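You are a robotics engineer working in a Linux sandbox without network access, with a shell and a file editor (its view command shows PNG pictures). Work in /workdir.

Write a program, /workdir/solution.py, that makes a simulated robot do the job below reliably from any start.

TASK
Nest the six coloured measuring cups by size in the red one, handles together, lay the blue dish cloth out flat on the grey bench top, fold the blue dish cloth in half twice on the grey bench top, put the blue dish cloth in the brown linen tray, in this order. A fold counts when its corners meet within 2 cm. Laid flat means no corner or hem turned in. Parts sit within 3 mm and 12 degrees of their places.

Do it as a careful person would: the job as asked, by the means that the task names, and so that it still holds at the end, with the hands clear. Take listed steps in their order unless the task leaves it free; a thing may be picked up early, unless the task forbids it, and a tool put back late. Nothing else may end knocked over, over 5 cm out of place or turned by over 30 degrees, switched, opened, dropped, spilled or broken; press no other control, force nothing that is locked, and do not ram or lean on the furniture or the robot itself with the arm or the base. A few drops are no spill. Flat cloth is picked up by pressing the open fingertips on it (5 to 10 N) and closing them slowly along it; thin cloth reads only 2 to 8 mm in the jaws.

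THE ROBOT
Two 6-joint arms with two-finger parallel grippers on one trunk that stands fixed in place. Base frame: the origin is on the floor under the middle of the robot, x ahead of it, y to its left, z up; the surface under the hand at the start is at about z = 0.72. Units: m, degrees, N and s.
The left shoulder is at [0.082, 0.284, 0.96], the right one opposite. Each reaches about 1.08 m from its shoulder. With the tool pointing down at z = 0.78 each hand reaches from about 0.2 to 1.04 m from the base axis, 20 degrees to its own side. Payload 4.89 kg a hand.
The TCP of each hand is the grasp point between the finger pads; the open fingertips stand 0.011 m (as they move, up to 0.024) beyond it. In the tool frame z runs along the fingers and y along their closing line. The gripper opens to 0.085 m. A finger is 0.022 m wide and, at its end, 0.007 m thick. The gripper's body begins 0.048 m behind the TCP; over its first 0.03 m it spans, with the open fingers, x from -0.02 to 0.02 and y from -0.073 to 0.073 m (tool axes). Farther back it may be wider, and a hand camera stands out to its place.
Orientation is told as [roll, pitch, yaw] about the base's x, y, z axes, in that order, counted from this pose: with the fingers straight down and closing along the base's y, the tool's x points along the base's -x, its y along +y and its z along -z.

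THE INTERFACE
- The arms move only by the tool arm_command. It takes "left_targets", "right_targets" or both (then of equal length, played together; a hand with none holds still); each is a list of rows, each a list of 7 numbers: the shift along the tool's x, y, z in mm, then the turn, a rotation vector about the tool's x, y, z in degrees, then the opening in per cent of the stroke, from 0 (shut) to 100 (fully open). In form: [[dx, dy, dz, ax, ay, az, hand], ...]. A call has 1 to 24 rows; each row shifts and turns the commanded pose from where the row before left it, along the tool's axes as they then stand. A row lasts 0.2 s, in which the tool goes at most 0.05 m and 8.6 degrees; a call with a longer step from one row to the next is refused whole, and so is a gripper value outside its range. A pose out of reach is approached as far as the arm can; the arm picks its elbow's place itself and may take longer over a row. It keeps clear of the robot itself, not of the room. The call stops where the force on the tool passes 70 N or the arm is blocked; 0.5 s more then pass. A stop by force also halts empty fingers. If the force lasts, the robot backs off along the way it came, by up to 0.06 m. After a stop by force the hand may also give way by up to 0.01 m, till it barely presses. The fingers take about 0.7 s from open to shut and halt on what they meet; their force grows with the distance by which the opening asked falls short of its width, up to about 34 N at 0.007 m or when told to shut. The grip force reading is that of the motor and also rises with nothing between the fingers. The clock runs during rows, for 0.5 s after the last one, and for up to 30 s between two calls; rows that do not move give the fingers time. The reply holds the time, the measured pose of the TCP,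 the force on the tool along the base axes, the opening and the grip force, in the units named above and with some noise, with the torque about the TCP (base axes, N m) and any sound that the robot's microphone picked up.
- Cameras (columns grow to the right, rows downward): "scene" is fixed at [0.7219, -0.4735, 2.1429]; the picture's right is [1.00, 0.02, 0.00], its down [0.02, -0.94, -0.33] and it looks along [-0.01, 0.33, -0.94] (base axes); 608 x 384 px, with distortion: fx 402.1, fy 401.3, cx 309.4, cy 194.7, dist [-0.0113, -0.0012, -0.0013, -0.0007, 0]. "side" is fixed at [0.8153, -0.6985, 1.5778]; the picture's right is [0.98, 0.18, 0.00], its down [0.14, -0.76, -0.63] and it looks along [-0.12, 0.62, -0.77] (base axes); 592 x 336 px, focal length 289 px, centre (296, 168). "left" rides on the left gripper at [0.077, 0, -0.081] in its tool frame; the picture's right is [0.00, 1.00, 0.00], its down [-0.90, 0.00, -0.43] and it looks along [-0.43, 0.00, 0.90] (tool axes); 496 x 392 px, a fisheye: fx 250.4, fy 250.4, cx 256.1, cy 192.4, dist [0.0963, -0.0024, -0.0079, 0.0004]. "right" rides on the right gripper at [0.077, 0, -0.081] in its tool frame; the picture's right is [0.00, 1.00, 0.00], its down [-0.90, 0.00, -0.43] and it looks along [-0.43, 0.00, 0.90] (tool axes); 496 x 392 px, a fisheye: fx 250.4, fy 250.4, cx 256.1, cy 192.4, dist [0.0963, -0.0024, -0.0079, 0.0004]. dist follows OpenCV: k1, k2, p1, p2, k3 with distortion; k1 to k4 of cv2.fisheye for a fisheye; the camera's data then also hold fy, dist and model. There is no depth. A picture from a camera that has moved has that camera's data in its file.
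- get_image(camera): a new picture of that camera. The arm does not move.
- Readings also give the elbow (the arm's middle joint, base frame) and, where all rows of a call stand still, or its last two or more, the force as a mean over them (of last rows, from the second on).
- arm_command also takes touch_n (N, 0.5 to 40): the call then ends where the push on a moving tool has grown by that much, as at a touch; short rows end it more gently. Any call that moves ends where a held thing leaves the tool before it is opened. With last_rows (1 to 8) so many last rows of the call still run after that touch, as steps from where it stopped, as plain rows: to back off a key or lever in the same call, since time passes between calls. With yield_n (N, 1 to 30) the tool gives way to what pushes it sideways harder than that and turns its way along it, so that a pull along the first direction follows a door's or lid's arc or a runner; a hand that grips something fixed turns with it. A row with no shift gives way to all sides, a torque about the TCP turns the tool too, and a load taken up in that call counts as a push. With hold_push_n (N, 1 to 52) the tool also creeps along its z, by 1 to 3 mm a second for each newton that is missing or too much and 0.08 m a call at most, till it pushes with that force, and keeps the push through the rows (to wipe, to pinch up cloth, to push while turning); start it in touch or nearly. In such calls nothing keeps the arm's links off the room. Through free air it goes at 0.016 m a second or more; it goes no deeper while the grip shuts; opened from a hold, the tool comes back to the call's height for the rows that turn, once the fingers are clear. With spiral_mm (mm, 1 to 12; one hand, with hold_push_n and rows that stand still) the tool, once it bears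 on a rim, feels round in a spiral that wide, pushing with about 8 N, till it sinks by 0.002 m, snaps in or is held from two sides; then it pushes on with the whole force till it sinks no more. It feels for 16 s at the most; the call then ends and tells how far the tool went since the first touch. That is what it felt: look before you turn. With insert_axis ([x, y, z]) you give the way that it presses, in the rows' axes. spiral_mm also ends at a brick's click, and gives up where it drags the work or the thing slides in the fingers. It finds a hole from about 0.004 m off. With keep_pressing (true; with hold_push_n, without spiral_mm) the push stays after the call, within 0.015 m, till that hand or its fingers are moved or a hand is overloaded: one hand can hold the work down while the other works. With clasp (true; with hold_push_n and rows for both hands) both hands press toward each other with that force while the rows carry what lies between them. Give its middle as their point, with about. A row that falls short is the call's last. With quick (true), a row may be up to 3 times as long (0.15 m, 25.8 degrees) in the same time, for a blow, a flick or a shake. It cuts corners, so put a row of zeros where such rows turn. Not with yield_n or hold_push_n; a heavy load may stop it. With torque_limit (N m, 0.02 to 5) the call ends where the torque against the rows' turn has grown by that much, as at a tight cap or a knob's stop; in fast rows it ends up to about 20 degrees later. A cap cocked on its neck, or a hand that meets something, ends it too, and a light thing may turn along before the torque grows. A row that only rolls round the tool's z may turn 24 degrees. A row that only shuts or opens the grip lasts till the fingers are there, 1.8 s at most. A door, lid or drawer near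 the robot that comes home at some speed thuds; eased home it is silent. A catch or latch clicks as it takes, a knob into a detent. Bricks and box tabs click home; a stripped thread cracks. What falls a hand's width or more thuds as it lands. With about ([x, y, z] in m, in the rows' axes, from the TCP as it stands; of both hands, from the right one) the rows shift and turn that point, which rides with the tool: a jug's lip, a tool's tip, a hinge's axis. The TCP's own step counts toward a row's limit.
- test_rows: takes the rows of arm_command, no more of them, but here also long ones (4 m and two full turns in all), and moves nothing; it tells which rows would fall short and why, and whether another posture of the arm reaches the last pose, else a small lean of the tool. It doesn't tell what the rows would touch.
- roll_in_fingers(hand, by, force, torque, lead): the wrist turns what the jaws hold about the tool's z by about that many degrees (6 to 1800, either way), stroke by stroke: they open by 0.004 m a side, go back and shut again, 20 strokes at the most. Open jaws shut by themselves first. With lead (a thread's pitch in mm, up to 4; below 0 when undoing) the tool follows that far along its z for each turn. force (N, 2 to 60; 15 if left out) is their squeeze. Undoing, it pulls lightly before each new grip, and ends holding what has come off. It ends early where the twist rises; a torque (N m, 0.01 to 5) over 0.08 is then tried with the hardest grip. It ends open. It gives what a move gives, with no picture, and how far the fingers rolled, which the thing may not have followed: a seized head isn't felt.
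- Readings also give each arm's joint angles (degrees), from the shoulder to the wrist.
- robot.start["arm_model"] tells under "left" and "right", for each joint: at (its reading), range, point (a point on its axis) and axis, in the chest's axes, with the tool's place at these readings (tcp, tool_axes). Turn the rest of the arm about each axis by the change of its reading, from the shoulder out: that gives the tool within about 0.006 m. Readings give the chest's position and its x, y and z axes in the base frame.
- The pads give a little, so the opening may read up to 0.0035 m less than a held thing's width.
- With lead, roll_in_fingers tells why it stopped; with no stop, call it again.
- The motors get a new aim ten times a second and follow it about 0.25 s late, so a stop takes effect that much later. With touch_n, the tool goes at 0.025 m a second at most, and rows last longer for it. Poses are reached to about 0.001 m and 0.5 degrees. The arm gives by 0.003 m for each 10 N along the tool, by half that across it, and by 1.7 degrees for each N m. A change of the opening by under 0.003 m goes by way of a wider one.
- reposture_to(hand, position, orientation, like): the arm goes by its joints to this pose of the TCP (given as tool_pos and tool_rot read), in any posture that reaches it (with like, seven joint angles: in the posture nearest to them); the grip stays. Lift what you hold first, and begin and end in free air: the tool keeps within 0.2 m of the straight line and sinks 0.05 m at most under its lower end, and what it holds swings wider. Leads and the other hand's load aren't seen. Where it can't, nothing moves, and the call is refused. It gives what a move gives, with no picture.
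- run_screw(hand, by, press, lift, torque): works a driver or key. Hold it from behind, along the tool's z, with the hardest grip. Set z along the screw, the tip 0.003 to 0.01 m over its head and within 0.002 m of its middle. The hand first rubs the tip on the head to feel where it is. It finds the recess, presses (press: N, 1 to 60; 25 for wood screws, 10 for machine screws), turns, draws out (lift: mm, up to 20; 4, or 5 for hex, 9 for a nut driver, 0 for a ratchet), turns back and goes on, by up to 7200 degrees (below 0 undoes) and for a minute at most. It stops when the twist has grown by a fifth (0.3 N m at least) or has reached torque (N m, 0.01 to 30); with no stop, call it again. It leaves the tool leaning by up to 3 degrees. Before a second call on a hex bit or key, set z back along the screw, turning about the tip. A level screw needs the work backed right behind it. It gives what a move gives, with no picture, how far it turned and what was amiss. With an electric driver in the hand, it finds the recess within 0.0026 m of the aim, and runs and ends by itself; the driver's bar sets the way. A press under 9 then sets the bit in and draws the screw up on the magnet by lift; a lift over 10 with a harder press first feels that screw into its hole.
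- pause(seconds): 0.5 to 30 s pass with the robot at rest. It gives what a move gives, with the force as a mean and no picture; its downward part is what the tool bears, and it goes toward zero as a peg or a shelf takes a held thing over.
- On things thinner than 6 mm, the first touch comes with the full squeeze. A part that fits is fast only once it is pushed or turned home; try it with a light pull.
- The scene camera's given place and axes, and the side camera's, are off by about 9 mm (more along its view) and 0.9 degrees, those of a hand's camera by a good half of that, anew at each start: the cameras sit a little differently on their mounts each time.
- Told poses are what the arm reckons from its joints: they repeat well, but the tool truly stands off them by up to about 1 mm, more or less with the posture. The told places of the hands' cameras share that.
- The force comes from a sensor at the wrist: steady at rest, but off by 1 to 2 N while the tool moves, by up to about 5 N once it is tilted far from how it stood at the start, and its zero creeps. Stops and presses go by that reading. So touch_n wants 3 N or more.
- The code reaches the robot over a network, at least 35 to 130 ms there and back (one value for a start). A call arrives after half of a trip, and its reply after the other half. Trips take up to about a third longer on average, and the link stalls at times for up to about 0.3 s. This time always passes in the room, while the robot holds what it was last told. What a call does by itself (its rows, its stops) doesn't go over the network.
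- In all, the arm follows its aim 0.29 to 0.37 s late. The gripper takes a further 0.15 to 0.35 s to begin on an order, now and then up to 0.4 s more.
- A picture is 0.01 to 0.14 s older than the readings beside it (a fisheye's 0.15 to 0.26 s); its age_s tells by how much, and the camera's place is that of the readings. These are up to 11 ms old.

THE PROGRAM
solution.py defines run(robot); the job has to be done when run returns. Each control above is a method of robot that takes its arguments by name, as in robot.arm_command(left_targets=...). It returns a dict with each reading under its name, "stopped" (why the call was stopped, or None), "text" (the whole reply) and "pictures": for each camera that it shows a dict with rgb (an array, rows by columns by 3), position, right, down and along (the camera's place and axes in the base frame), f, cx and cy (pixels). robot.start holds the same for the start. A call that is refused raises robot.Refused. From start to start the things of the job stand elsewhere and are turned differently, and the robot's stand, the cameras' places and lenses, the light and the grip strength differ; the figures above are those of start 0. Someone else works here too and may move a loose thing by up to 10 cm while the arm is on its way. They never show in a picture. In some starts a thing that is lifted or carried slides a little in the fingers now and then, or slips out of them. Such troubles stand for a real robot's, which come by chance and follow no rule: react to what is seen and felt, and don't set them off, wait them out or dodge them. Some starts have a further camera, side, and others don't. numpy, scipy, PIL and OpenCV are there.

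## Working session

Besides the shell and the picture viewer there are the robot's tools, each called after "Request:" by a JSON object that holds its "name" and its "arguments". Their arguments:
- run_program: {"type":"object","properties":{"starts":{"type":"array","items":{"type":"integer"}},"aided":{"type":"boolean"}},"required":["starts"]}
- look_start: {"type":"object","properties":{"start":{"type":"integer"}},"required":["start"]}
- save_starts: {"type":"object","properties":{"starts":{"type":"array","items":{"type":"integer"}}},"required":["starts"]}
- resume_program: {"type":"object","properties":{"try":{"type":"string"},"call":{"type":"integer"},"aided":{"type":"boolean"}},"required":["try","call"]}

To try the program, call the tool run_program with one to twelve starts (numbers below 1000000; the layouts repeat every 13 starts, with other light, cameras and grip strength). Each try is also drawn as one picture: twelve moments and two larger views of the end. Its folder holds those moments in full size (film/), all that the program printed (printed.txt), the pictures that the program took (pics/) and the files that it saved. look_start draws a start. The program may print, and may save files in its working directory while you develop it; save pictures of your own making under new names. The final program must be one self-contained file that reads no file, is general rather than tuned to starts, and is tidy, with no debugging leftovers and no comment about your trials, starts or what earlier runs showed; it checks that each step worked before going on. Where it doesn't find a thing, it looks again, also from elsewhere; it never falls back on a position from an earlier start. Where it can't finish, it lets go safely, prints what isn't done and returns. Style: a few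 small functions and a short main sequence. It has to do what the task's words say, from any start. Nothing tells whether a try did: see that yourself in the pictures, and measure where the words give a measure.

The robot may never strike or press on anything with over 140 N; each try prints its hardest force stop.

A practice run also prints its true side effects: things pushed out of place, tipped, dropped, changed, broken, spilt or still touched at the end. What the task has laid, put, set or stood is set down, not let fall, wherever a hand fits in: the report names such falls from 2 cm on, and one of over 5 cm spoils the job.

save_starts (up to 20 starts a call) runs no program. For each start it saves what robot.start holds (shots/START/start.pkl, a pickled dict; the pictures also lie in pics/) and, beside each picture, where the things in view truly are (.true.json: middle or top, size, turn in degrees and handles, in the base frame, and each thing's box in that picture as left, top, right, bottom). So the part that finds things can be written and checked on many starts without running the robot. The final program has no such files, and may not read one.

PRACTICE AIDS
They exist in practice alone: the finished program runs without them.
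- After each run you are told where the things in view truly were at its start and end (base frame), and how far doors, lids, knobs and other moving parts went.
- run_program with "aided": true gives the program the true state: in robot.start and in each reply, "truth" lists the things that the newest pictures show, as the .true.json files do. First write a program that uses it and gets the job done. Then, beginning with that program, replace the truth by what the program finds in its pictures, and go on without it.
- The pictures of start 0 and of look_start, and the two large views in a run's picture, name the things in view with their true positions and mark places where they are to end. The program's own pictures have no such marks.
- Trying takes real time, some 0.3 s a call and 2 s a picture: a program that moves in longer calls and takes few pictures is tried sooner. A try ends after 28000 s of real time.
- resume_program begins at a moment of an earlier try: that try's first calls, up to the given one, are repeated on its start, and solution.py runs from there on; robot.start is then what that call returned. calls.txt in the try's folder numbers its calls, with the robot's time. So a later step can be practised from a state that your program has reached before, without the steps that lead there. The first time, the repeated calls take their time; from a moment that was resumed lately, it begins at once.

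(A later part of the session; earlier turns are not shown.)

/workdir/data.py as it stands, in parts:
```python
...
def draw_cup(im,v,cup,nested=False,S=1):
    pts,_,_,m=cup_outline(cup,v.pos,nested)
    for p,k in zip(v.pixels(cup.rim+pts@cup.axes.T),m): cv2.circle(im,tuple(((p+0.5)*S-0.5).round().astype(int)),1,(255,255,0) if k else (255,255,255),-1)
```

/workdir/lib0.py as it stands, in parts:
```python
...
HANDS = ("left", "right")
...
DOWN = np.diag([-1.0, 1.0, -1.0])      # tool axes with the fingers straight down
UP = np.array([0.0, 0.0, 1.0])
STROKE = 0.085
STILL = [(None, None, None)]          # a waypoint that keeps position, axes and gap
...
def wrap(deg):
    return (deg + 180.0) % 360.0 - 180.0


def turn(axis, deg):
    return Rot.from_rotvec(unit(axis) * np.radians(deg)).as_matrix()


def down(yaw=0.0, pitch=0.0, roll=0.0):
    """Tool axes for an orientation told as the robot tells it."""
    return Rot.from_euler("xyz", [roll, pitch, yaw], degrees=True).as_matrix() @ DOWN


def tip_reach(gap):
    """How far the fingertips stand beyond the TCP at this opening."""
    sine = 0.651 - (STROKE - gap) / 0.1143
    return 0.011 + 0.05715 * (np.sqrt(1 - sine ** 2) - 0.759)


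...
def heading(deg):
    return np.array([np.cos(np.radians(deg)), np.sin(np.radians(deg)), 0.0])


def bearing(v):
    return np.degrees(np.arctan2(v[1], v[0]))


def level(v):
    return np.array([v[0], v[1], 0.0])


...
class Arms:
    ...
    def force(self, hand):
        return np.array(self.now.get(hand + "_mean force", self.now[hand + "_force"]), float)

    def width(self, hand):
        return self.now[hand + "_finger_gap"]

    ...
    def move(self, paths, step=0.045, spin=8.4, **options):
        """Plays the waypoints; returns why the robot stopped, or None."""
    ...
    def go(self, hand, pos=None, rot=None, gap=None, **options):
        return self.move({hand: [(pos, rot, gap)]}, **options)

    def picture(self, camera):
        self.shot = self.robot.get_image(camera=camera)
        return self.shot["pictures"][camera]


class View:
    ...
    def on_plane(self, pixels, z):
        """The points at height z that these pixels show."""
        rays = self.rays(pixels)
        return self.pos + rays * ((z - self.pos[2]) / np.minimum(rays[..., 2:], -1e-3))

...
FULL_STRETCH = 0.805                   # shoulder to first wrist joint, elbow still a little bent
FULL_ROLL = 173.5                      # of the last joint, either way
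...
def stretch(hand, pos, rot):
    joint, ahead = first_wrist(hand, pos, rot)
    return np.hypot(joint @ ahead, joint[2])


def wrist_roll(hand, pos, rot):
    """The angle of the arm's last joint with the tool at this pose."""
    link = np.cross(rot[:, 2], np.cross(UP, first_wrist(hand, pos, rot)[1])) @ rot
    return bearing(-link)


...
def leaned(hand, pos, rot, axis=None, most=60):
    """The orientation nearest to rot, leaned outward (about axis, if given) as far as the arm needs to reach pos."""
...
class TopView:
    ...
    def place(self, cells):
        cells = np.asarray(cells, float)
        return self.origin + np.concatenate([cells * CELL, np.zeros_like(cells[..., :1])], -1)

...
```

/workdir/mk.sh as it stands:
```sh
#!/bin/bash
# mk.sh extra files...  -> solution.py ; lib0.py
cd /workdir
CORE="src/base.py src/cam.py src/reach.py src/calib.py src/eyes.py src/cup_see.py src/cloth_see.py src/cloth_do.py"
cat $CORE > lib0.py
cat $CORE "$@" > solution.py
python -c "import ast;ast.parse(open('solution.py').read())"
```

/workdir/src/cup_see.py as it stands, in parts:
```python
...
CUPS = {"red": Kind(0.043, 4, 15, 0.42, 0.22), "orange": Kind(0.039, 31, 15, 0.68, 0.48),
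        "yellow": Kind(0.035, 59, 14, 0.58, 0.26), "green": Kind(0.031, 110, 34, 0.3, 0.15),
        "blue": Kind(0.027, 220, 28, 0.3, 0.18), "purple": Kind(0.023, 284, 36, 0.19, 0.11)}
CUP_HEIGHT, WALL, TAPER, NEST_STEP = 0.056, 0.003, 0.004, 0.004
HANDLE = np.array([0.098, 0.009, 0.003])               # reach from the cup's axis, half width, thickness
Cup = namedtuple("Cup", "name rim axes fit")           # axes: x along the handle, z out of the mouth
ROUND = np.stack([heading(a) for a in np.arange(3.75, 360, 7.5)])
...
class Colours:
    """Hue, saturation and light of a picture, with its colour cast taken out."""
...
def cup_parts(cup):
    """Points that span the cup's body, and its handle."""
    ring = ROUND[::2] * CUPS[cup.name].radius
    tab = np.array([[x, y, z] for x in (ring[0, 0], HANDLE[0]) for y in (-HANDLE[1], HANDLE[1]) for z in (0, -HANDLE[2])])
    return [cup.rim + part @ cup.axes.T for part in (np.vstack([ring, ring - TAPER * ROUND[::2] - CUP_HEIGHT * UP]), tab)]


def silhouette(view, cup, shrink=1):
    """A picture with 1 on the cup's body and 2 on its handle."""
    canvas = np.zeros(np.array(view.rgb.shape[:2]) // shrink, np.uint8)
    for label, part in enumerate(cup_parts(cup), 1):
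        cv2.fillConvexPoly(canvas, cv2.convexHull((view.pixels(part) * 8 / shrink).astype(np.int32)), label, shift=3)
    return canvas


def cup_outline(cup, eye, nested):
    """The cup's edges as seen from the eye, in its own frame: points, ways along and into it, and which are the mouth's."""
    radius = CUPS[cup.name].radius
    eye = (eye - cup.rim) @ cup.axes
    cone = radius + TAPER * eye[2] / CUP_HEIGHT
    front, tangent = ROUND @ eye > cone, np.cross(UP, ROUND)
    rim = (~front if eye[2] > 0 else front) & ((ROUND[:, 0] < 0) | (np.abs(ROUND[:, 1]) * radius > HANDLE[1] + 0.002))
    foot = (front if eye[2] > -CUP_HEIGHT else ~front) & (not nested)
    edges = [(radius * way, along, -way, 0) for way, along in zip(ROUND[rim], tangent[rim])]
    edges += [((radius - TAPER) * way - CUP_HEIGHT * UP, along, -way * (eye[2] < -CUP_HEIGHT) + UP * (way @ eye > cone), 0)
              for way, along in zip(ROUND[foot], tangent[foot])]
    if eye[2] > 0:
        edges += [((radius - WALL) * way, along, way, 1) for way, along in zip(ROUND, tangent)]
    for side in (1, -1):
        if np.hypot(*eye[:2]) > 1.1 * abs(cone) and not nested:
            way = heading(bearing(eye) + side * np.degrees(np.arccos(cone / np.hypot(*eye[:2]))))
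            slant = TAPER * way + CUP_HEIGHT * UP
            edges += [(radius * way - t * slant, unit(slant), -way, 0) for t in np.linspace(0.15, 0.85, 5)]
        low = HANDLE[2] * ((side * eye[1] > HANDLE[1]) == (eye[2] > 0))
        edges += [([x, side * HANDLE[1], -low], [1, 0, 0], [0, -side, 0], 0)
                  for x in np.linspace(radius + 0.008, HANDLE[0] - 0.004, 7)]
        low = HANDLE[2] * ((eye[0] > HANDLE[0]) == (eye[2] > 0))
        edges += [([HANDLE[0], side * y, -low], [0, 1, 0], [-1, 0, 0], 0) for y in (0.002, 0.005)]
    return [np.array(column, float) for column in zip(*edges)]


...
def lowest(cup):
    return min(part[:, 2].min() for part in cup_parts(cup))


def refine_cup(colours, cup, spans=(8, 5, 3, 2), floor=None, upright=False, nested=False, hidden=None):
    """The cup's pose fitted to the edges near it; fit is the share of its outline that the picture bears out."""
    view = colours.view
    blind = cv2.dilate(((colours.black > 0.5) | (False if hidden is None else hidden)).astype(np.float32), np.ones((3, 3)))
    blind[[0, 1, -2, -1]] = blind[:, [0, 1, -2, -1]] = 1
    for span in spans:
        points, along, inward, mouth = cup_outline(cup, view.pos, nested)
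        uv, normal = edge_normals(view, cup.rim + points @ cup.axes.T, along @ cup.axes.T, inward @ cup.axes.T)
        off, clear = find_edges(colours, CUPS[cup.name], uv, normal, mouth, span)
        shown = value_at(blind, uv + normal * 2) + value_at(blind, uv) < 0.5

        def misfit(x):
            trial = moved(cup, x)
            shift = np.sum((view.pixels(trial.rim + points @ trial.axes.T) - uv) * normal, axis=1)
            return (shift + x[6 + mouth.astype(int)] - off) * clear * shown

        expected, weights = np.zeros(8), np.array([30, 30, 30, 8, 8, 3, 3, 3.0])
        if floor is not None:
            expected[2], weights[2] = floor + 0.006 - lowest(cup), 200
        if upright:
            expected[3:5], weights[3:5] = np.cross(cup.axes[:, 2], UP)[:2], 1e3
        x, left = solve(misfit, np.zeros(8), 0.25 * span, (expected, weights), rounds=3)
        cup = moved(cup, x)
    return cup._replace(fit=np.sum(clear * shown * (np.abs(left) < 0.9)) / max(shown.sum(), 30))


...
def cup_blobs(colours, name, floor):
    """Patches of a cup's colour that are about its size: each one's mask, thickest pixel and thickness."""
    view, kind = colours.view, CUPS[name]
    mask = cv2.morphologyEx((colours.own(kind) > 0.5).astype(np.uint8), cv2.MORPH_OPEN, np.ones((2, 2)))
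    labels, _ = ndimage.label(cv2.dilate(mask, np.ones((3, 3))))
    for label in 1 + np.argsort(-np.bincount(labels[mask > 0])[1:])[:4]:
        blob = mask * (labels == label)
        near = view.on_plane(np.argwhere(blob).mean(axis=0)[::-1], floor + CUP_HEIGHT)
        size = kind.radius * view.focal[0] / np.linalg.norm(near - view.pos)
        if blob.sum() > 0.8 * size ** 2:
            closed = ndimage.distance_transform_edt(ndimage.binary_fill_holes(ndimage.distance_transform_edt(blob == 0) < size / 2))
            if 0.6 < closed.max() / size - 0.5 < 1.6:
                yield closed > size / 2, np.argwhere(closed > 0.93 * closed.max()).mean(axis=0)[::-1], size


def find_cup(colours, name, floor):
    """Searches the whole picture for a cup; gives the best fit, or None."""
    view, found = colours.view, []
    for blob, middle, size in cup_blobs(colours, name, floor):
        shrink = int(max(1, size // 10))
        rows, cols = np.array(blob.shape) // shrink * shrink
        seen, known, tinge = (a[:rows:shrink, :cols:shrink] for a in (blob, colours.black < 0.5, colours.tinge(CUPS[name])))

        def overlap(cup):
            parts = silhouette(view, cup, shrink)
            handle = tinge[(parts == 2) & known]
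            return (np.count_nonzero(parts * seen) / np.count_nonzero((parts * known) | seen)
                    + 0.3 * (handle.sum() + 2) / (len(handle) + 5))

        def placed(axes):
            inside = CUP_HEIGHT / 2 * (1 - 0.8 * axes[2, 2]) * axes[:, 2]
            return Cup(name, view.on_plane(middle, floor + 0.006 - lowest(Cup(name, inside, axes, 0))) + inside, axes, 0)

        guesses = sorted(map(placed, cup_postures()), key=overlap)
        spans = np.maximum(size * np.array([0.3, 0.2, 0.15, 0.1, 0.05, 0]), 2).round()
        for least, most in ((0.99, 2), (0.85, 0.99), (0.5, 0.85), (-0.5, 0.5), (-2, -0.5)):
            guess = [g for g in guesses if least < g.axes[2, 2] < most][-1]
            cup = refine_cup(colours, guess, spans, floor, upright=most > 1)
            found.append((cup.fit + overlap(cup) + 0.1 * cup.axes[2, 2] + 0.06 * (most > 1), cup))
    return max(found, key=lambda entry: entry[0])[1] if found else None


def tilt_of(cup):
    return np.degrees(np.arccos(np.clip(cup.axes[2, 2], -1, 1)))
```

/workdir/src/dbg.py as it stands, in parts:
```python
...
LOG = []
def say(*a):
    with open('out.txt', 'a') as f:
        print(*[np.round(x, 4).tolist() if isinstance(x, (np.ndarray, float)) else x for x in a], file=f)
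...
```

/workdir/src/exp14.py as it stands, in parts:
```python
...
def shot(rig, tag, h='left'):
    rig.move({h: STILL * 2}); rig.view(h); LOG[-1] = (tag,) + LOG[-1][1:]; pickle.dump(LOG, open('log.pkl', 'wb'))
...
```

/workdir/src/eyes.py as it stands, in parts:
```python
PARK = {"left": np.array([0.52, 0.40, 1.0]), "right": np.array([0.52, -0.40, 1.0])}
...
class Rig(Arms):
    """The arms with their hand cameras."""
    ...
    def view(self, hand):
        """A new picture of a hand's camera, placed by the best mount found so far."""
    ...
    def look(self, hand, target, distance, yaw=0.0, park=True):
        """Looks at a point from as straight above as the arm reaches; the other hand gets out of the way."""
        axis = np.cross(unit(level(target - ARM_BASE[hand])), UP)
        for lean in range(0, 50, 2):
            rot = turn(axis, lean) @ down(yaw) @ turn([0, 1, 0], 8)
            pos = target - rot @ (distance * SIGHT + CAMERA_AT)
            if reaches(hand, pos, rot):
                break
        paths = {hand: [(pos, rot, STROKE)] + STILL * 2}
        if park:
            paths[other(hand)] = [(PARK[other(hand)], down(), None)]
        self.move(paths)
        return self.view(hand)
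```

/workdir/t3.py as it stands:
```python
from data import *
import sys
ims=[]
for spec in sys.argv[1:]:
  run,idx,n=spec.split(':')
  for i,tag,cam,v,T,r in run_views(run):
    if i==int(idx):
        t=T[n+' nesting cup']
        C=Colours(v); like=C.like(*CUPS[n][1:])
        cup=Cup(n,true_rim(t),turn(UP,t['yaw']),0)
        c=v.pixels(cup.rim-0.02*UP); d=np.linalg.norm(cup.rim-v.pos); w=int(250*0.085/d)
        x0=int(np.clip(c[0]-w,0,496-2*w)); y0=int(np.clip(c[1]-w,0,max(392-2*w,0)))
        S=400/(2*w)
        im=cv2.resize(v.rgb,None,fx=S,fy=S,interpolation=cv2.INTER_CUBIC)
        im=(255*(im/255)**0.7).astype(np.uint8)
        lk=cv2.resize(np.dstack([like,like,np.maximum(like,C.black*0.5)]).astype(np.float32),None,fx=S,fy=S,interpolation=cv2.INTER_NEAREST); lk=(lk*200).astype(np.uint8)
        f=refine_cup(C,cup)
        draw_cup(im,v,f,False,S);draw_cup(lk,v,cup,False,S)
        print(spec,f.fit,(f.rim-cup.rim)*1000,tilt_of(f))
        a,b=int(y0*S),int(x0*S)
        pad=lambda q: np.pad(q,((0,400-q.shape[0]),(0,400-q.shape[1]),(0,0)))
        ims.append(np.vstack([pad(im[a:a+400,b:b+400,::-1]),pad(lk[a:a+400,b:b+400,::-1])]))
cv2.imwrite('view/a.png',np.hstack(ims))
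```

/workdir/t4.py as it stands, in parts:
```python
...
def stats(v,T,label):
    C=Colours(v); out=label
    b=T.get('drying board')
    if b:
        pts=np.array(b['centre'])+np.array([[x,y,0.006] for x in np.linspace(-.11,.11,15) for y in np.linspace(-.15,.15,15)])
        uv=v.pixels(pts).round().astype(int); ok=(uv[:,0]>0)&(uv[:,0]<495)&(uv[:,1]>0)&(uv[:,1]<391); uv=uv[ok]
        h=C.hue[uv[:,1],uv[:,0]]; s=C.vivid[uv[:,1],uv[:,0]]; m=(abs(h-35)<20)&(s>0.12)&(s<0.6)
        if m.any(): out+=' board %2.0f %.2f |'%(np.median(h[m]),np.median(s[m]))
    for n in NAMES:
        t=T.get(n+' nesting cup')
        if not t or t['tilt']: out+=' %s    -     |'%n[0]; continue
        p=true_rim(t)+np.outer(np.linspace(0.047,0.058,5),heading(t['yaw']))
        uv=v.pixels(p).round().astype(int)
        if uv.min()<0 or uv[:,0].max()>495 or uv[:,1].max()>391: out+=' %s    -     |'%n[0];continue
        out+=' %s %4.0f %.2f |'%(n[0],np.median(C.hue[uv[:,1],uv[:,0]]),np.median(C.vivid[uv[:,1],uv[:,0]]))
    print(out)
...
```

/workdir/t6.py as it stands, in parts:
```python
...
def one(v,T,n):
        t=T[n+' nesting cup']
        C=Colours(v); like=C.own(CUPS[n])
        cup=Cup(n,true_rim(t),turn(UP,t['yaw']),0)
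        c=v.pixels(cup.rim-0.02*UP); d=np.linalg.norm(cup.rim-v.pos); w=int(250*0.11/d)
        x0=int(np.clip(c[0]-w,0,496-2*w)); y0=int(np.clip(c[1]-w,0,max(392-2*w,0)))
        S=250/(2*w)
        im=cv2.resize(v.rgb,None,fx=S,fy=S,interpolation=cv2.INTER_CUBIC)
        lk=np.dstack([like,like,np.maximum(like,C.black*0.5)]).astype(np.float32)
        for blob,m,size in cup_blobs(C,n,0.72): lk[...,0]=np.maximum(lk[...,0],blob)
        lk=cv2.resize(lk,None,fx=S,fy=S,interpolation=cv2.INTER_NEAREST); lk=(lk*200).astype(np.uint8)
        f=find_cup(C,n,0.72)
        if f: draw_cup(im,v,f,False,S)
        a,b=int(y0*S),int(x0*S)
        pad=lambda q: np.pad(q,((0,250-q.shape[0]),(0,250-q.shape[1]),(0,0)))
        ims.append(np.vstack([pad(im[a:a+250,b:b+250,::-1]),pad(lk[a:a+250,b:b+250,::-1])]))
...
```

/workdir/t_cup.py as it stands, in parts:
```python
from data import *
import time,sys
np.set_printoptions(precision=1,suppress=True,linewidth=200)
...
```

```bash
cd /workdir; python - <<'EOF'
s=open('src/cup_see.py').read()
s=s.replace("floor=None, upright=False, nested=False, hidden=None","floor=None, upright=False")
s=s.replace("((colours.black > 0.5) | (False if hidden is None else hidden)).astype","(colours.black > 0.5).astype")
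s=s.replace("cup_outline(cup, view.pos, nested)","cup_outline(cup, view.pos)").replace("def cup_outline(cup, eye, nested):","def cup_outline(cup, eye):")
s=s.replace("(not nested)","(not cup.nested)").replace("and not nested:","and not cup.nested:")
s=s.replace('''Cup = namedtuple("Cup", "name rim axes fit")           # axes: x along the handle, z out of the mouth''','''Cup = namedtuple("Cup", "name rim axes nested fit", defaults=(False, 0))   # axes: x along the handle, z out of the mouth''')
s=s.replace('''    ring = ROUND[::2] * CUPS[cup.name].radius
''','''    ring = ROUND[::2] * CUPS[cup.name].radius
    foot = ring if cup.nested else ring - TAPER * ROUND[::2] - CUP_HEIGHT * UP
''').replace("(np.vstack([ring, ring - TAPER * ROUND[::2] - CUP_HEIGHT * UP]), tab)","(np.vstack([ring, foot]), tab)")
s=s.replace('''        blob = mask * (labels == label)
''','''        blob = mask * (labels == label)
''').replace('''            closed = ndimage.distance_transform_edt(ndimage.binary_fill_holes(ndimage.distance_transform_edt(blob == 0) < size / 2))
''','''            pad = int(size) + 1
            grown = ndimage.binary_fill_holes(ndimage.distance_transform_edt(np.pad(blob, pad) == 0) < size / 2)
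            closed = ndimage.distance_transform_edt(grown)[pad:-pad, pad:-pad]
''')
s=s.replace("def find_cup(colours, name, floor):","def find_cup(colours, name, floor, nested=False):")
s=s.replace('''            return Cup(name, view.on_plane(middle, floor + 0.006 - lowest(Cup(name, inside, axes, 0))) + inside, axes, 0)
''','''            return Cup(name, view.on_plane(middle, floor + 0.006 - lowest(Cup(name, inside, axes))) + inside, axes, nested)
''')
s=s.replace("    return min(part[:, 2].min() for part in cup_parts(cup))","    return min(part[:, 2].min() for part in cup_parts(cup._replace(nested=False)))")
s=s.replace("(-0.5, 0.5), (-2, -0.5)):","(-0.5, 0.5), (-2, -0.5))[:1 if nested else 5]:")
open('src/cup_see.py','w').write(s)
e=open('src/eyes.py').read()
e=e.replace("paths = {hand: [(pos, rot, STROKE)] + STILL * 2}","paths = {hand: [(pos, rot, None)] + STILL * 2}")
open('src/eyes.py','w').write(e)
for f in ('data.py','t_cup.py','t3.py','t6.py'):
    t=open(f).read().replace("cup_outline(cup,v.pos,nested)","cup_outline(cup,v.pos)").replace("['yaw']),0)","['yaw']))").replace("+2),0)","+2))")
    open(f,'w').write(t)
EOF
cat > src/cup_do.py <<'EOF'


GRIP_DEPTH = 0.013                     # how far the fingertips reach down a cup's side
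ABOVE_CUPS = 0.11                      # over the bench, what passes over all cups
SEARCH = [(0, 0), (0, 0.16), (0, -0.16), (-0.15, 0), (0.12, 0), (0, -0.4)]


class Stuck(Exception):
    """A step can't be finished."""


def cup_grip(cup, spin, lean):
    """The tool pose that holds a cup across its rim."""
    rot = cup.axes @ turn(UP, spin) @ turn([0, 1, 0], lean) @ DOWN
    return cup.rim + (GRIP_DEPTH - tip_reach(2 * CUPS[cup.name].radius)) * rot[:, 2], rot


def cup_gap(cup):
    return min(2 * CUPS[cup.name].radius + 0.014, STROKE)


def finger_points(pos, rot, gap):
    """Points on the outside of both fingers, from their tips back to the gripper's body."""
    tip = tip_reach(gap)
    shape = [(gap / 2, tip), (gap / 2 + 0.008, tip), (gap / 2 + 0.014, tip - 0.02), (gap / 2 + 0.03, tip - 0.05)]
    return pos + np.array([[x, side * y, z] for x in (-0.011, 0, 0.011) for side in (1, -1) for y, z in shape]) @ rot.T


def cup_distance(cup, points):
    x, y, z = ((points - cup.rim) @ cup.axes).T
    body = np.max([np.hypot(x, y) - CUPS[cup.name].radius, z, -CUP_HEIGHT - z], axis=0)
    handle = np.max([np.abs(y) - HANDLE[1], x - HANDLE[0], -x, z, -HANDLE[2] - z], axis=0)
    return min(body.min(), handle.min())


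def choose_grip(cup, neighbours, nest):
    """The spin and lean of the grip that is clear of the other cups, and in reach both here and over the nest."""
    def cost(grip):
        here, there = cup_grip(cup, *grip), cup_grip(cup._replace(rim=nest.rim, axes=nest.axes), *grip)
        poses = [here, (here[0] - 0.04 * here[1][:, 2], here[1]), there, (there[0] + 0.08 * UP, there[1])]
        fingers = finger_points(*here, cup_gap(cup))
        room = min(cup_distance(neighbour, fingers) for neighbour in neighbours)
        beyond = sum(max(stretch("left", *pose) - FULL_STRETCH, 0) * 500
                     + max(abs(wrist_roll("left", *pose)) - FULL_ROLL + 6, 0) * 3 for pose in poses)
        return abs(grip[0]) / 40 + abs(grip[1]) / 15 + 400 * max(0.012 - room, 0) + beyond - 2 * here[1][2, 2] ** 3 * -1

    spins = [flip + spin for flip in (0, 180) for spin in (-35, -18, 0, 18, 35)]
    return min(itertools.product(spins, range(-30, 31, 6)), key=cost)


class Nester:
    """Nests the cups with the left hand."""

    def __init__(self, rig, bench):
        self.rig, self.bench = rig, bench
        self.cups, self.nest, self.held = {}, ["red"], None     # held is a cup in the tool's frame

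    def pose(self):
        return self.rig.pos("left"), self.rig.rot("left")

    def in_hand(self):
        pos, rot = self.pose()
        return self.held._replace(rim=pos + rot @ self.held.rim, axes=rot @ self.held.axes)

    def hold(self, cup):
        pos, rot = self.pose()
        self.held = cup._replace(rim=(cup.rim - pos) @ rot, axes=rot.T @ cup.axes)

    def holding(self):
        return abs(self.rig.width("left") - 2 * CUPS[self.held.name].radius + 0.001) < 0.004

    def pose_for(self, rim, axes):
        """The tool pose that brings the held cup to this place."""
        rot = axes @ self.held.axes.T
        return rim - rot @ self.held.rim, rot

    def colours(self, view):
        """A picture's colours; the cup in the hand is measured anew and then blanked out."""
        colours = Colours(view)
        if self.held:
            cup = refine_cup(colours, self.in_hand(), (16, 12, 8, 5, 3, 2))
            say('held', cup.fit, (cup.rim - self.in_hand().rim) * 1000, tilt_of(cup))
            if cup.fit > 0.4:
                self.hold(cup)
            colours.black[silhouette(view, self.in_hand()) > 0] = 1
        return colours

    def find(self, colours, name):
        """Notes a cup's pose if the picture shows it."""
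        depth = self.nest.index(name) if name in self.nest else 0
        cup = find_cup(colours, name, self.bench.z + 0.004 * bool(depth) + NEST_STEP * depth, depth > 0)
        report(self.rig, colours, name, cup)
        if cup and cup.fit > 0.5:
            self.cups[name] = cup
            return cup

    def search(self, name):
        """Looks over the bench from several places till the cup shows; notes the other cups on the way."""
        for shift in SEARCH:
            colours = self.colours(self.rig.look("left", self.bench.cups + [*shift, 0], 0.42))
            wanted = [n for n in CUPS if n not in self.nest[:-1] and not (self.held and n == self.held.name)]
            if name in [n for n in wanted if self.find(colours, n)]:
                return self.cups[name]
        raise Stuck(f"the {name} cup is nowhere in sight")

    def inspect(self, name):
        """A cup's pose from a close look that has it in the middle of the picture."""
        cup = self.cups.get(name)
        for _ in range(5):
            aim = cup or self.search(name)
            yaw = bearing(aim.axes[:, 0])
            yaw += 25 * np.sign(roll := wrist_roll("left", aim.rim, down(yaw))) * (abs(roll) > FULL_ROLL - 15)
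            cup = self.find(self.colours(self.rig.look("left", aim.rim, 0.22, yaw)), name)
            if cup and np.linalg.norm(cup.rim - aim.rim) < 0.03:
                return cup
        raise Stuck(f"the {name} cup can't be made out")

    def rise(self):
        """Takes the hand, and what it holds, up over all cups."""
        pos, rot = self.pose()
        low = lowest(self.in_hand()) if self.held else pos[2] - 0.04
        up = pos + max(self.bench.z + ABOVE_CUPS - low, 0) * UP
        self.rig.move({"left": [((pos + up) / 2, None, None), (up, leaned("left", up, rot), None)]}, step=0.025)

    def pick(self, name):
        """Takes a cup by its rim; tells whether the hand has it."""
        rig, cup = self.rig, self.inspect(name)
        neighbours = [c for n, c in self.cups.items() if n != name]
        grip = choose_grip(cup, neighbours, self.cups[self.nest[-1]])
        say('grip', name, grip)
        for _ in range(3):
            pos, rot = cup_grip(cup, *grip)
            rig.move({"left": [(None, rot, cup_gap(cup))] * 0 + [(pos - 0.07 * rot[:, 2], leaned("left", pos - 0.07 * rot[:, 2], rot), cup_gap(cup))] * (_ == 0)
                      + [(pos - 0.035 * rot[:, 2], rot, cup_gap(cup))] + STILL * 2})
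            colours = Colours(rig.view("left"))
            cup = refine_cup(colours, cup, (12, 8, 5, 3, 2))
            report(rig, colours, name, cup)
            if cup.fit < 0.5:
                return False
            if np.linalg.norm(cup_grip(cup, *grip)[0] - pos) < 0.006:
                break
        pos, rot = cup_grip(cup, *grip)
        rig.go("left", pos - 0.02 * rot[:, 2], rot)
        if rig.go("left", pos, step=0.005, touch_n=4) or np.linalg.norm(rig.pos("left") - pos) > 0.003:
            say('blocked', rig.now['stopped'], rig.pos('left') - pos)
            return False
        rig.go("left", gap=0.0)
        self.hold(cup)
        say('width', rig.width('left'), rig.force('left'))
        return self.holding()

    def align(self):
        """Brings the held cup over the nest, handle over handle; gives the nest's top cup, or None if the cup is lost."""
        name = self.nest[-1]
        for _ in range(6):
            top = self.cups[name]
            pose = self.pose_for(top.rim + (CUP_HEIGHT + 0.02) * UP, top.axes)
            over = level(pose[0]) + max(pose[0][2], self.rig.pos("left")[2]) * UP
            self.rig.move({"left": [(over, pose[1], None), (*pose, None)] + STILL * 2}, step=0.035)
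            if not self.holding():
                return None
            colours = self.colours(self.rig.view("left"))
            top = refine_cup(colours, top, (10, 6, 4, 3, 2), upright=True)
            report(self.rig, colours, name, top)
            if top.fit < 0.45:
                self.search(name)
                continue
            self.cups[name] = top
            if np.linalg.norm(level(top.rim - self.in_hand().rim)) < 0.004 and tilt_of(self.in_hand()) < 5:
                return top

    def insert(self):
        """Lowers the held cup into the nest till the fingertips are just over it; tells whether it got there."""
        for _ in range(3):
            top = self.align()
            if top is None:
                return False
            pos, rot = self.pose_for(top.rim, top.axes)
            pos = pos + max(top.rim[2] + 0.002 - finger_points(pos, rot, self.rig.width("left"))[:, 2].min(), 0.006) * UP
            self.rig.go("left", level(pos) + (self.rig.pos("left")[2] - 0.012) * UP, rot)
            s = self.rig.go("left", pos, step=0.005, touch_n=4)
            say('insert', s, (self.rig.pos('left') - pos) * 1000, self.rig.force('left'))
            if self.rig.pos("left")[2] < pos[2] + 0.008 and self.holding():
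                return True
            self.rise()
        return False

    def release(self):
        self.rig.move({"left": [(None, None, min(self.rig.width("left") + 0.016, STROKE))] + STILL})
        self.held = None
        self.rise()
        self.rig.go("left", gap=STROKE)

    def seated(self, name):
        """Whether a close look shows the cup down in the nest, with its handle on the others."""
        top = self.cups[self.nest[-1]]
        expected = top._replace(name=name, rim=top.rim + NEST_STEP * UP, nested=True)
        colours = Colours(self.rig.look("left", expected.rim, 0.17, bearing(top.axes[:, 0])))
        cup = refine_cup(colours, expected, (6, 4, 3, 2))
        report(self.rig, colours, name, cup)
        say('seated', (cup.rim - expected.rim) * 1000, tilt_of(cup), wrap(bearing(cup.axes[:, 0]) - bearing(top.axes[:, 0])))
        self.cups[name] = cup._replace(axes=turn(UP, bearing(cup.axes[:, 0])))
        return cup.fit > 0.45 and np.linalg.norm(cup.rim - expected.rim) < 0.006 and cup.axes[:, 0] @ top.axes[:, 0] > 0.99

    def nest_all(self):
        self.search("red")
        self.inspect("red")
        for name in list(CUPS)[1:]:
            for _ in range(5):
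                picked = self.pick(name)
                if picked:
                    self.rise()
                placed = picked and self.insert()
                say('TRY', name, picked, placed, self.rig.now['time_s'], self.rig.width('left'))
                self.release()
                if placed and self.seated(name):
                    self.nest.append(name)
                    break
            else:
                raise Stuck(f"the {name} cup isn't nested")
EOF
cat >> src/dbg.py <<'EOF'
def report(rig, colours, name, cup):
    t = [t for t in rig.shot.get('truth', []) if t['name'] == name + ' nesting cup']
    line = ['cup', len(LOG) - 1, name]
    if cup:
        line += ['fit %.2f tilt %.0f' % (cup.fit, tilt_of(cup)), cup.rim.round(3), '%.0f' % bearing(cup.axes[:, 0])]
        if t:
            t = t[0]; p = np.array(t['centre']) - (t['size'][0] - t['size'][1]) / 2 * heading(t['yaw']) + 0.028 * UP
            line += ['err', ((cup.rim - p) * 1000).round(1), '%.1f' % wrap(bearing(cup.axes[:, 0]) - t['yaw']), t['tilt']]
    say(*line)
EOF
cat > src/exp15.py <<'EOF'
class B: z = 0.72; cups = np.array([0.70, 0.33, 0.76])
def run(robot):
    rig = Rig(robot)
    try: Nester(rig, B).nest_all()
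    except Stuck as e: say('STUCK', e); print(e)
    rig.move({h: [(PARK[h], down(), STROKE)] for h in HANDS})
EOF
sed -i 's#src/cup_see.py #src/cup_see.py src/cup_do.py #' mk.sh; ./mk.sh src/dbg.py src/exp15.py; python mock.py 3; cat /tmp/mock/out.txt | head -30
```

```text
the red cup is nowhere in sight
calls 7 time 17
cup 0 red
cup 0 orange
cup 0 yellow fit 0.58 tilt 26 [0.524, 0.416, 0.788] 11 err [-2.8, -20.0, -0.2] -7.4 0
cup 0 green fit 0.61 tilt 26 [0.821, 0.176, 0.785] -9 err [-17.1, -13.7, 8.7] 6.1 15
cup 0 blue fit 0.79 tilt 168 [0.659, 0.409, 0.739] -92 err [-13.7, -12.6, -49.3] -1.9 0
cup 0 purple fit 0.70 tilt 17 [0.56, 0.262, 0.777] 2 err [-7.7, -14.8, -10.7] -0.2 0
cup 1 red
cup 1 orange
cup 1 yellow fit 0.52 tilt 90 [0.548, 0.419, 0.759] -143 err [21.2, -17.6, -29.0] -161.4 0
cup 1 green fit 0.66 tilt 16 [0.82, 0.193, 0.782] -14 err [-17.4, 3.7, 6.0] 1.0 15
cup 1 blue fit 0.66 tilt 10 [0.662, 0.417, 0.778] -90 err [-11.3, -4.7, -10.2] -0.5 0
cup 1 purple fit 0.56 tilt 0 [0.558, 0.276, 0.773] 1 err [-9.3, -1.1, -15.3] -0.7 0
cup 2 red
cup 2 orange
cup 2 yellow fit 0.58 tilt 0 [0.521, 0.401, 0.773] 18 err [-6.4, -35.5, -14.5] 0.2 0
cup 2 green fit 0.53 tilt 43 [0.821, 0.156, 0.783] -9 err [-16.4, -33.2, 7.1] 6.4 15
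cup 2 blue fit 0.53 tilt 0 [0.662, 0.385, 0.775] -90 err [-11.2, -36.1, -12.8] 0.5 0
cup 2 purple fit 0.40 tilt 35 [0.561, 0.244, 0.777] 1 err [-6.9, -32.4, -10.8] -1.3 0
cup 3 red
cup 3 orange
cup 3 yellow fit 0.74 tilt 0 [0.507, 0.417, 0.769] 17 err [-20.5, -19.1, -18.9] -0.7 0
cup 3 green fit 0.52 tilt 0 [0.804, 0.18, 0.779] -13 err [-34.0, -9.6, 3.3] 1.7 15
cup 3 blue fit 0.65 tilt 35 [0.645, 0.399, 0.78] -85 err [-28.1, -22.1, -8.0] 5.5 0
cup 3 purple fit 0.45 tilt 82 [0.576, 0.282, 0.75] -133 err [8.4, 5.5, -38.1] -135.0 0
cup 4 red
cup 4 orange
cup 4 yellow
cup 4 green fit 0.61 tilt 25 [0.83, 0.177, 0.785] -8 err [-7.9, -13.0, 8.8] 6.6 15
cup 4 blue fit 0.70 tilt 163 [0.661, 0.409, 0.733] -93 err [-12.4, -12.8, -54.8] -3.0 0
cup 4 purple
```

```bash
cd /workdir; for k in 0 5 10; do python mock.py $k 2>&1 | tail -3; grep -v '^cup' /tmp/mock/out.txt | head -8; done
```

```text
the orange cup is nowhere in sight
calls 9 time 23
STUCK the orange cup is nowhere in sight
the red cup is nowhere in sight
calls 7 time 17
STUCK the red cup is nowhere in sight
the red cup can't be made out
calls 11 time 34
STUCK the red cup can't be made out
```

Request:
{"name": "run_program", "arguments": {"starts": [25,17], "aided": true}}

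```text
start 25: the program ran to its end; ended at 171 s after 102 calls; force stops 0; side effects: none; picture: runs/020_start25/film.png
truly, at the start (base frame, m): orange nesting cup middle [0.727, 0.342, 0.76], turned -90.0 degrees; yellow nesting cup middle [0.491, 0.425, 0.76], turned 95.0 degrees; green nesting cup middle [0.876, 0.231, 0.738], turned -14.0 degrees; blue nesting cup middle [0.623, 0.336, 0.76], turned -90.0 degrees; purple nesting cup middle [0.511, 0.265, 0.76], turned 161.0 degrees; blue dish cloth middle [0.609, -0.072, 0.744], its own corners [[0.556, -0.075, 0.721], [0.601, -0.155, 0.721], [0.615, -0.127, 0.721], [0.649, 0.063, 0.721]], 22% lying open; grey bench top top [0.789, -0.04, 0.72], turned -90.0 degrees; linen tray top [0.727, -0.394, 0.725], turned -124.0 degrees; red nesting cup middle [0.675, 0.245, 0.76], turned 90.0 degrees; drying board middle [0.644, 0.295, 0.726], turned -90.0 degrees
truly, at the end (base frame, m): orange nesting cup middle [0.675, 0.247, 0.764], turned 91.0 degrees; yellow nesting cup middle [0.675, 0.25, 0.768], turned 91.0 degrees; green nesting cup middle [0.675, 0.252, 0.772], turned 91.0 degrees; blue nesting cup middle [0.675, 0.254, 0.776], turned 90.0 degrees; purple nesting cup middle [0.675, 0.256, 0.78], turned 90.0 degrees; blue dish cloth middle [0.609, -0.072, 0.744], its own corners [[0.556, -0.075, 0.721], [0.601, -0.155, 0.721], [0.615, -0.127, 0.721], [0.649, 0.063, 0.721]], 22% lying open; grey bench top top [0.789, -0.04, 0.72], turned -90.0 degrees; linen tray top [0.727, -0.394, 0.725], turned -124.0 degrees; drying board middle [0.644, 0.295, 0.726], turned -90.0 degrees; red nesting cup middle [0.675, 0.245, 0.76], turned 90.0 degrees; brown linen tray middle [0.727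, -0.394, 0.735], turned -124.0 degrees

start 17: the program ran to its end; ended at 132 s after 91 calls; force stops 0; side effects: none; picture: runs/020_start17/film.png
truly, at the start (base frame, m): orange nesting cup middle [0.889, 0.425, 0.76], turned 139.0 degrees; yellow nesting cup middle [0.608, 0.478, 0.747], turned 95.0 degrees; green nesting cup middle [0.946, 0.225, 0.748], turned -94.0 degrees; blue nesting cup middle [0.722, 0.42, 0.76], turned 100.0 degrees; purple nesting cup middle [0.671, 0.255, 0.76], turned 90.0 degrees; blue dish cloth middle [0.816, -0.108, 0.741], its own corners [[0.771, -0.133, 0.721], [0.848, -0.199, 0.721], [0.855, -0.168, 0.724], [0.787, 0.044, 0.721]], 23% lying open; grey bench top top [0.889, -0.04, 0.72], turned -90.0 degrees; linen tray top [0.884, -0.346, 0.725], turned -101.0 degrees; drying board middle [0.744, 0.295, 0.726], turned -90.0 degrees; red nesting cup middle [0.775, 0.245, 0.76], turned 90.0 degrees
truly, at the end (base frame, m): orange nesting cup middle [0.776, 0.246, 0.764], turned 89.0 degrees; yellow nesting cup middle [0.776, 0.248, 0.768], turned 89.0 degrees; green nesting cup middle [0.775, 0.251, 0.772], turned 89.0 degrees; blue nesting cup middle [0.776, 0.253, 0.776], turned 88.0 degrees; purple nesting cup middle [0.776, 0.255, 0.78], turned 88.0 degrees; blue dish cloth middle [0.816, -0.108, 0.741], its own corners [[0.771, -0.133, 0.721], [0.848, -0.199, 0.721], [0.855, -0.168, 0.724], [0.787, 0.044, 0.721]], 23% lying open; grey bench top top [0.889, -0.04, 0.72], turned -90.0 degrees; linen tray top [0.884, -0.346, 0.725], turned -101.0 degrees; drying board middle [0.744, 0.295, 0.726], turned -90.0 degrees; door lever middle [0.439, 0.772, 1.021], turned to -0.0 degrees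 (shut 0.0, open 40.0); red nesting cup middle [0.775, 0.245, 0.76], turned 90.0 degrees
truly, parts that move: door lever turns from 0 (shut) to 40 (open) degrees: -0 at the start, -0 to -0 on the way, -0 at the end
```

```bash
cd /workdir; cut -c1-150 runs/020_start25/out.txt
```

```text
cup 0 red fit 0.61 tilt 2 [0.674, 0.216, 0.781] 91 err [-0.6, -1.3, -7.4] 0.5 0
cup 0 orange fit 0.75 tilt 0 [0.727, 0.373, 0.782] -90 err [0.1, 1.1, -6.0] -0.4 0
cup 0 yellow
cup 0 green fit 0.99 tilt 36 [0.864, 0.237, 0.784] -15 err [20.6, -2.1, 18.4] -1.3 36
cup 0 blue fit 0.83 tilt 0 [0.621, 0.373, 0.782] -89 err [-2.1, 1.1, -5.9] 0.6 0
cup 0 purple fit 0.63 tilt 0 [0.542, 0.251, 0.779] 168 err [-4.6, -1.8, -9.5] 6.6 0
cup 1 red fit 0.98 tilt 0 [0.675, 0.217, 0.786] 90 err [-0.2, -0.5, -1.8] -0.1 0
cup 2 orange fit 0.94 tilt 0 [0.727, 0.373, 0.787] -90 err [0.1, 1.3, -1.1] -0.1 0
grip orange (0, 0)
cup 3 orange fit 0.83 tilt 0 [0.727, 0.372, 0.788] -89 err [0.3, 0.9, -0.5] 0.8 0
width 0.0777 [0.19, -0.05, 1.91]
held 0.7872 [-0.0603, -0.2455, 0.0749] 0.385
cup 4 red fit 0.86 tilt 0 [0.675, 0.217, 0.788] 91 err [-0.1, -0.4, -0.4] 0.8 0
insert None [0.4709, 0.6216, 0.0247] [0.5, -0.1, 0.0]
TRY orange True True 32.1 0.0777
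cup 5 orange fit 0.89 tilt 2 [0.675, 0.218, 0.791] 90 err [0.0, -0.5, -1.1] 0.4 0
seated [0.0877, 0.8956, -0.6293] 2.4336 -0.457
cup 6 orange
cup 6 yellow
cup 6 green fit 0.95 tilt 36 [0.864, 0.237, 0.784] -15 err [20.3, -2.2, 18.2] -0.9 36
cup 6 blue fit 0.83 tilt 0 [0.621, 0.373, 0.782] -90 err [-2.5, 1.0, -5.8] 0.2 0
cup 6 purple fit 0.93 tilt 17 [0.543, 0.252, 0.781] 148 err [-3.8, -1.2, -7.2] -12.7 0
cup 7 orange fit 0.74 tilt 0 [0.674, 0.213, 0.783] 76 err [-0.8, -5.4, -8.8] -14.4 0
cup 7 yellow
cup 7 green fit 0.49 tilt 93 [0.83, 0.255, 0.756] 111 err [-13.6, 15.5, -10.2] 124.7 36
cup 7 blue fit 0.62 tilt 0 [0.621, 0.37, 0.78] -90 err [-2.1, -1.5, -8.0] -0.4 0
cup 7 purple fit 0.90 tilt 2 [0.542, 0.249, 0.779] 162 err [-4.2, -4.3, -8.6] 1.0 0
cup 8 orange fit 0.88 tilt 0 [0.675, 0.219, 0.791] 91 err [-0.5, 0.1, -1.5] 0.5 0
cup 8 yellow fit 0.81 tilt 86 [0.478, 0.416, 0.761] 19 err [-16.0, 22.6, -26.9] -75.6 0
cup 8 green fit 0.93 tilt 36 [0.864, 0.236, 0.784] -14 err [20.4, -3.3, 18.4] -0.1 36
cup 8 blue fit 0.85 tilt 0 [0.621, 0.374, 0.784] -90 err [-2.3, 2.9, -4.1] 0.2 0
cup 8 purple fit 0.77 tilt 14 [0.542, 0.254, 0.781] 165 err [-4.6, 1.1, -6.5] 4.0 0
cup 9 yellow fit 0.99 tilt 0 [0.493, 0.394, 0.786] 96 err [-0.6, 0.2, -1.5] 0.6 0
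cup 10 yellow fit 0.99 tilt 0 [0.494, 0.393, 0.786] 96 err [0.4, -0.8, -1.8] 0.6 0
grip yellow (0, 0)
cup 11 yellow fit 0.97 tilt 0 [0.494, 0.394, 0.787] 96 err [0.5, -0.1, -0.8] 0.6 0
width 0.0696 [0.43, 0.14, 1.92]
held 0.8174 [0.3881, -0.682, 0.3328] 0.2479
cup 12 orange fit 1.00 tilt 0 [0.675, 0.217, 0.792] 91 err [0.4, -1.4, -0.3] 1.2 0
insert None [0.207, 0.1821, -0.7754] [0.5, -0.1, 0.2]
TRY yellow True True 70.0 0.0696
cup 13 yellow fit 0.89 tilt 0 [0.675, 0.218, 0.795] 91 err [-0.2, -0.0, -0.8] 0.0 0
seated [-0.0882, 1.3504, -0.5122] 0.3284 -0.135
cup 14 green fit 0.95 tilt 36 [0.865, 0.236, 0.78] -15 err [21.5, -2.9, 13.7] -1.0 36
grip green (0, -24)
cup 15 green fit 0.90 tilt 36 [0.865, 0.236, 0.78] -15 err [21.8, -3.0, 13.8] -0.8 36
width 0.0615 [0.33, -0.16, 1.72]
held 0.8144 [-0.1858, 0.0208, -0.0399] 0.2535
cup 16 yellow fit 0.93 tilt 0 [0.675, 0.218, 0.795] 91 err [-0.4, -0.1, -0.7] 0.0 0
insert None [0.1411, 0.1555, 0.1599] [0.3, 0.8, 0.5]
TRY green True True 95.7 0.0615
cup 17 green fit 0.91 tilt 1 [0.675, 0.219, 0.799] 91 err [-0.5, -0.6, -1.1] -0.0 0
seated [-0.0854, 0.4837, -0.3309] 1.3374 -0.0656
cup 18 blue fit 1.00 tilt 0 [0.623, 0.373, 0.786] -90 err [0.1, 1.2, -1.9] -0.5 0
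grip blue (0, 0)
cup 19 blue fit 0.81 tilt 0 [0.623, 0.372, 0.787] -90 err [0.1, 0.9, -0.8] 0.1 0
width 0.0537 [0.5, -0.17, 2.49]
held 0.8193 [-0.3997, 0.0981, 0.1018] 0.6254
cup 20 green fit 0.92 tilt 0 [0.675, 0.219, 0.8] 91 err [-0.2, -0.2, 0.0] -0.4 0
insert None [-0.2529, 0.0585, 0.1561] [0.8, -0.7, 0.4]
TRY blue True True 125.8 0.0537
cup 21 blue fit 0.94 tilt 1 [0.675, 0.219, 0.803] 91 err [0.3, -0.5, -0.8] 1.0 0
seated [-0.1051, -0.2546, -0.8404] 0.6876 0.3333
cup 22 purple fit 0.97 tilt 0 [0.547, 0.253, 0.786] 161 err [0.7, 0.4, -2.3] -0.1 0
grip purple (0, 0)
cup 23 purple fit 0.69 tilt 0 [0.546, 0.253, 0.787] 161 err [-0.1, -0.2, -1.0] -0.0 0
width 0.0456 [0.64, -0.42, 1.99]
held 0.9269 [0.6079, -0.2247, 0.5331] 0.0799
cup 24 blue fit 1.00 tilt 0 [0.675, 0.219, 0.804] 91 err [0.1, -0.9, 0.1] 0.8 0
insert None [1.0553, 0.0784, 0.2837] [0.4, -0.5, 0.5]
TRY purple True True 163.0 0.0456
cup 25 purple fit 0.90 tilt 2 [0.675, 0.218, 0.806] 91 err [0.5, -0.7, -2.1] 0.8 0
seated [0.4001, -0.7328, -2.2208] 1.8756 -0.0136
```

```bash
cd /workdir; python - <<'EOF'
s=open('src/cup_do.py').read()
s=s.replace("SEARCH = [(0, 0), (0, 0.16), (0, -0.16), (-0.15, 0), (0.12, 0), (0, -0.4)]","SEARCH = [(-0.07, 0), (-0.16, 0.12), (-0.16, -0.16), (0.08, 0.12), (0.08, -0.16), (-0.1, -0.42)]")
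s=s.replace("""            wanted = [n for n in CUPS if n not in self.nest[:-1] and not (self.held and n == self.held.name)]
""","""            wanted = [name] if self.held else [n for n in CUPS if n == name or n not in self.nest]
""")
s=s.replace("+ beyond - 2 * here[1][2, 2] ** 3 * -1","+ beyond + 2 * here[1][2, 2] ** 3")
s=s.replace("""        for _ in range(3):
            pos, rot = cup_grip(cup, *grip)
            rig.move({"left": [(None, rot, cup_gap(cup))] * 0 + [(pos - 0.07 * rot[:, 2], leaned("left", pos - 0.07 * rot[:, 2], rot), cup_gap(cup))] * (_ == 0)
                      + [(pos - 0.035 * rot[:, 2], rot, cup_gap(cup))] + STILL * 2})
""","""        pos, rot = cup_grip(cup, *grip)
        rig.go("left", pos - 0.07 * rot[:, 2], leaned("left", pos - 0.07 * rot[:, 2], rot), cup_gap(cup))
        for _ in range(3):
            pos, rot = cup_grip(cup, *grip)
            rig.move({"left": [(pos - 0.035 * rot[:, 2], rot, None)] + STILL * 2})
""")
open('src/cup_do.py','w').write(s)
EOF
./mk.sh src/dbg.py src/exp15.py; python mock.py 10 | tail -1
```

```text
calls 11 time 34
```

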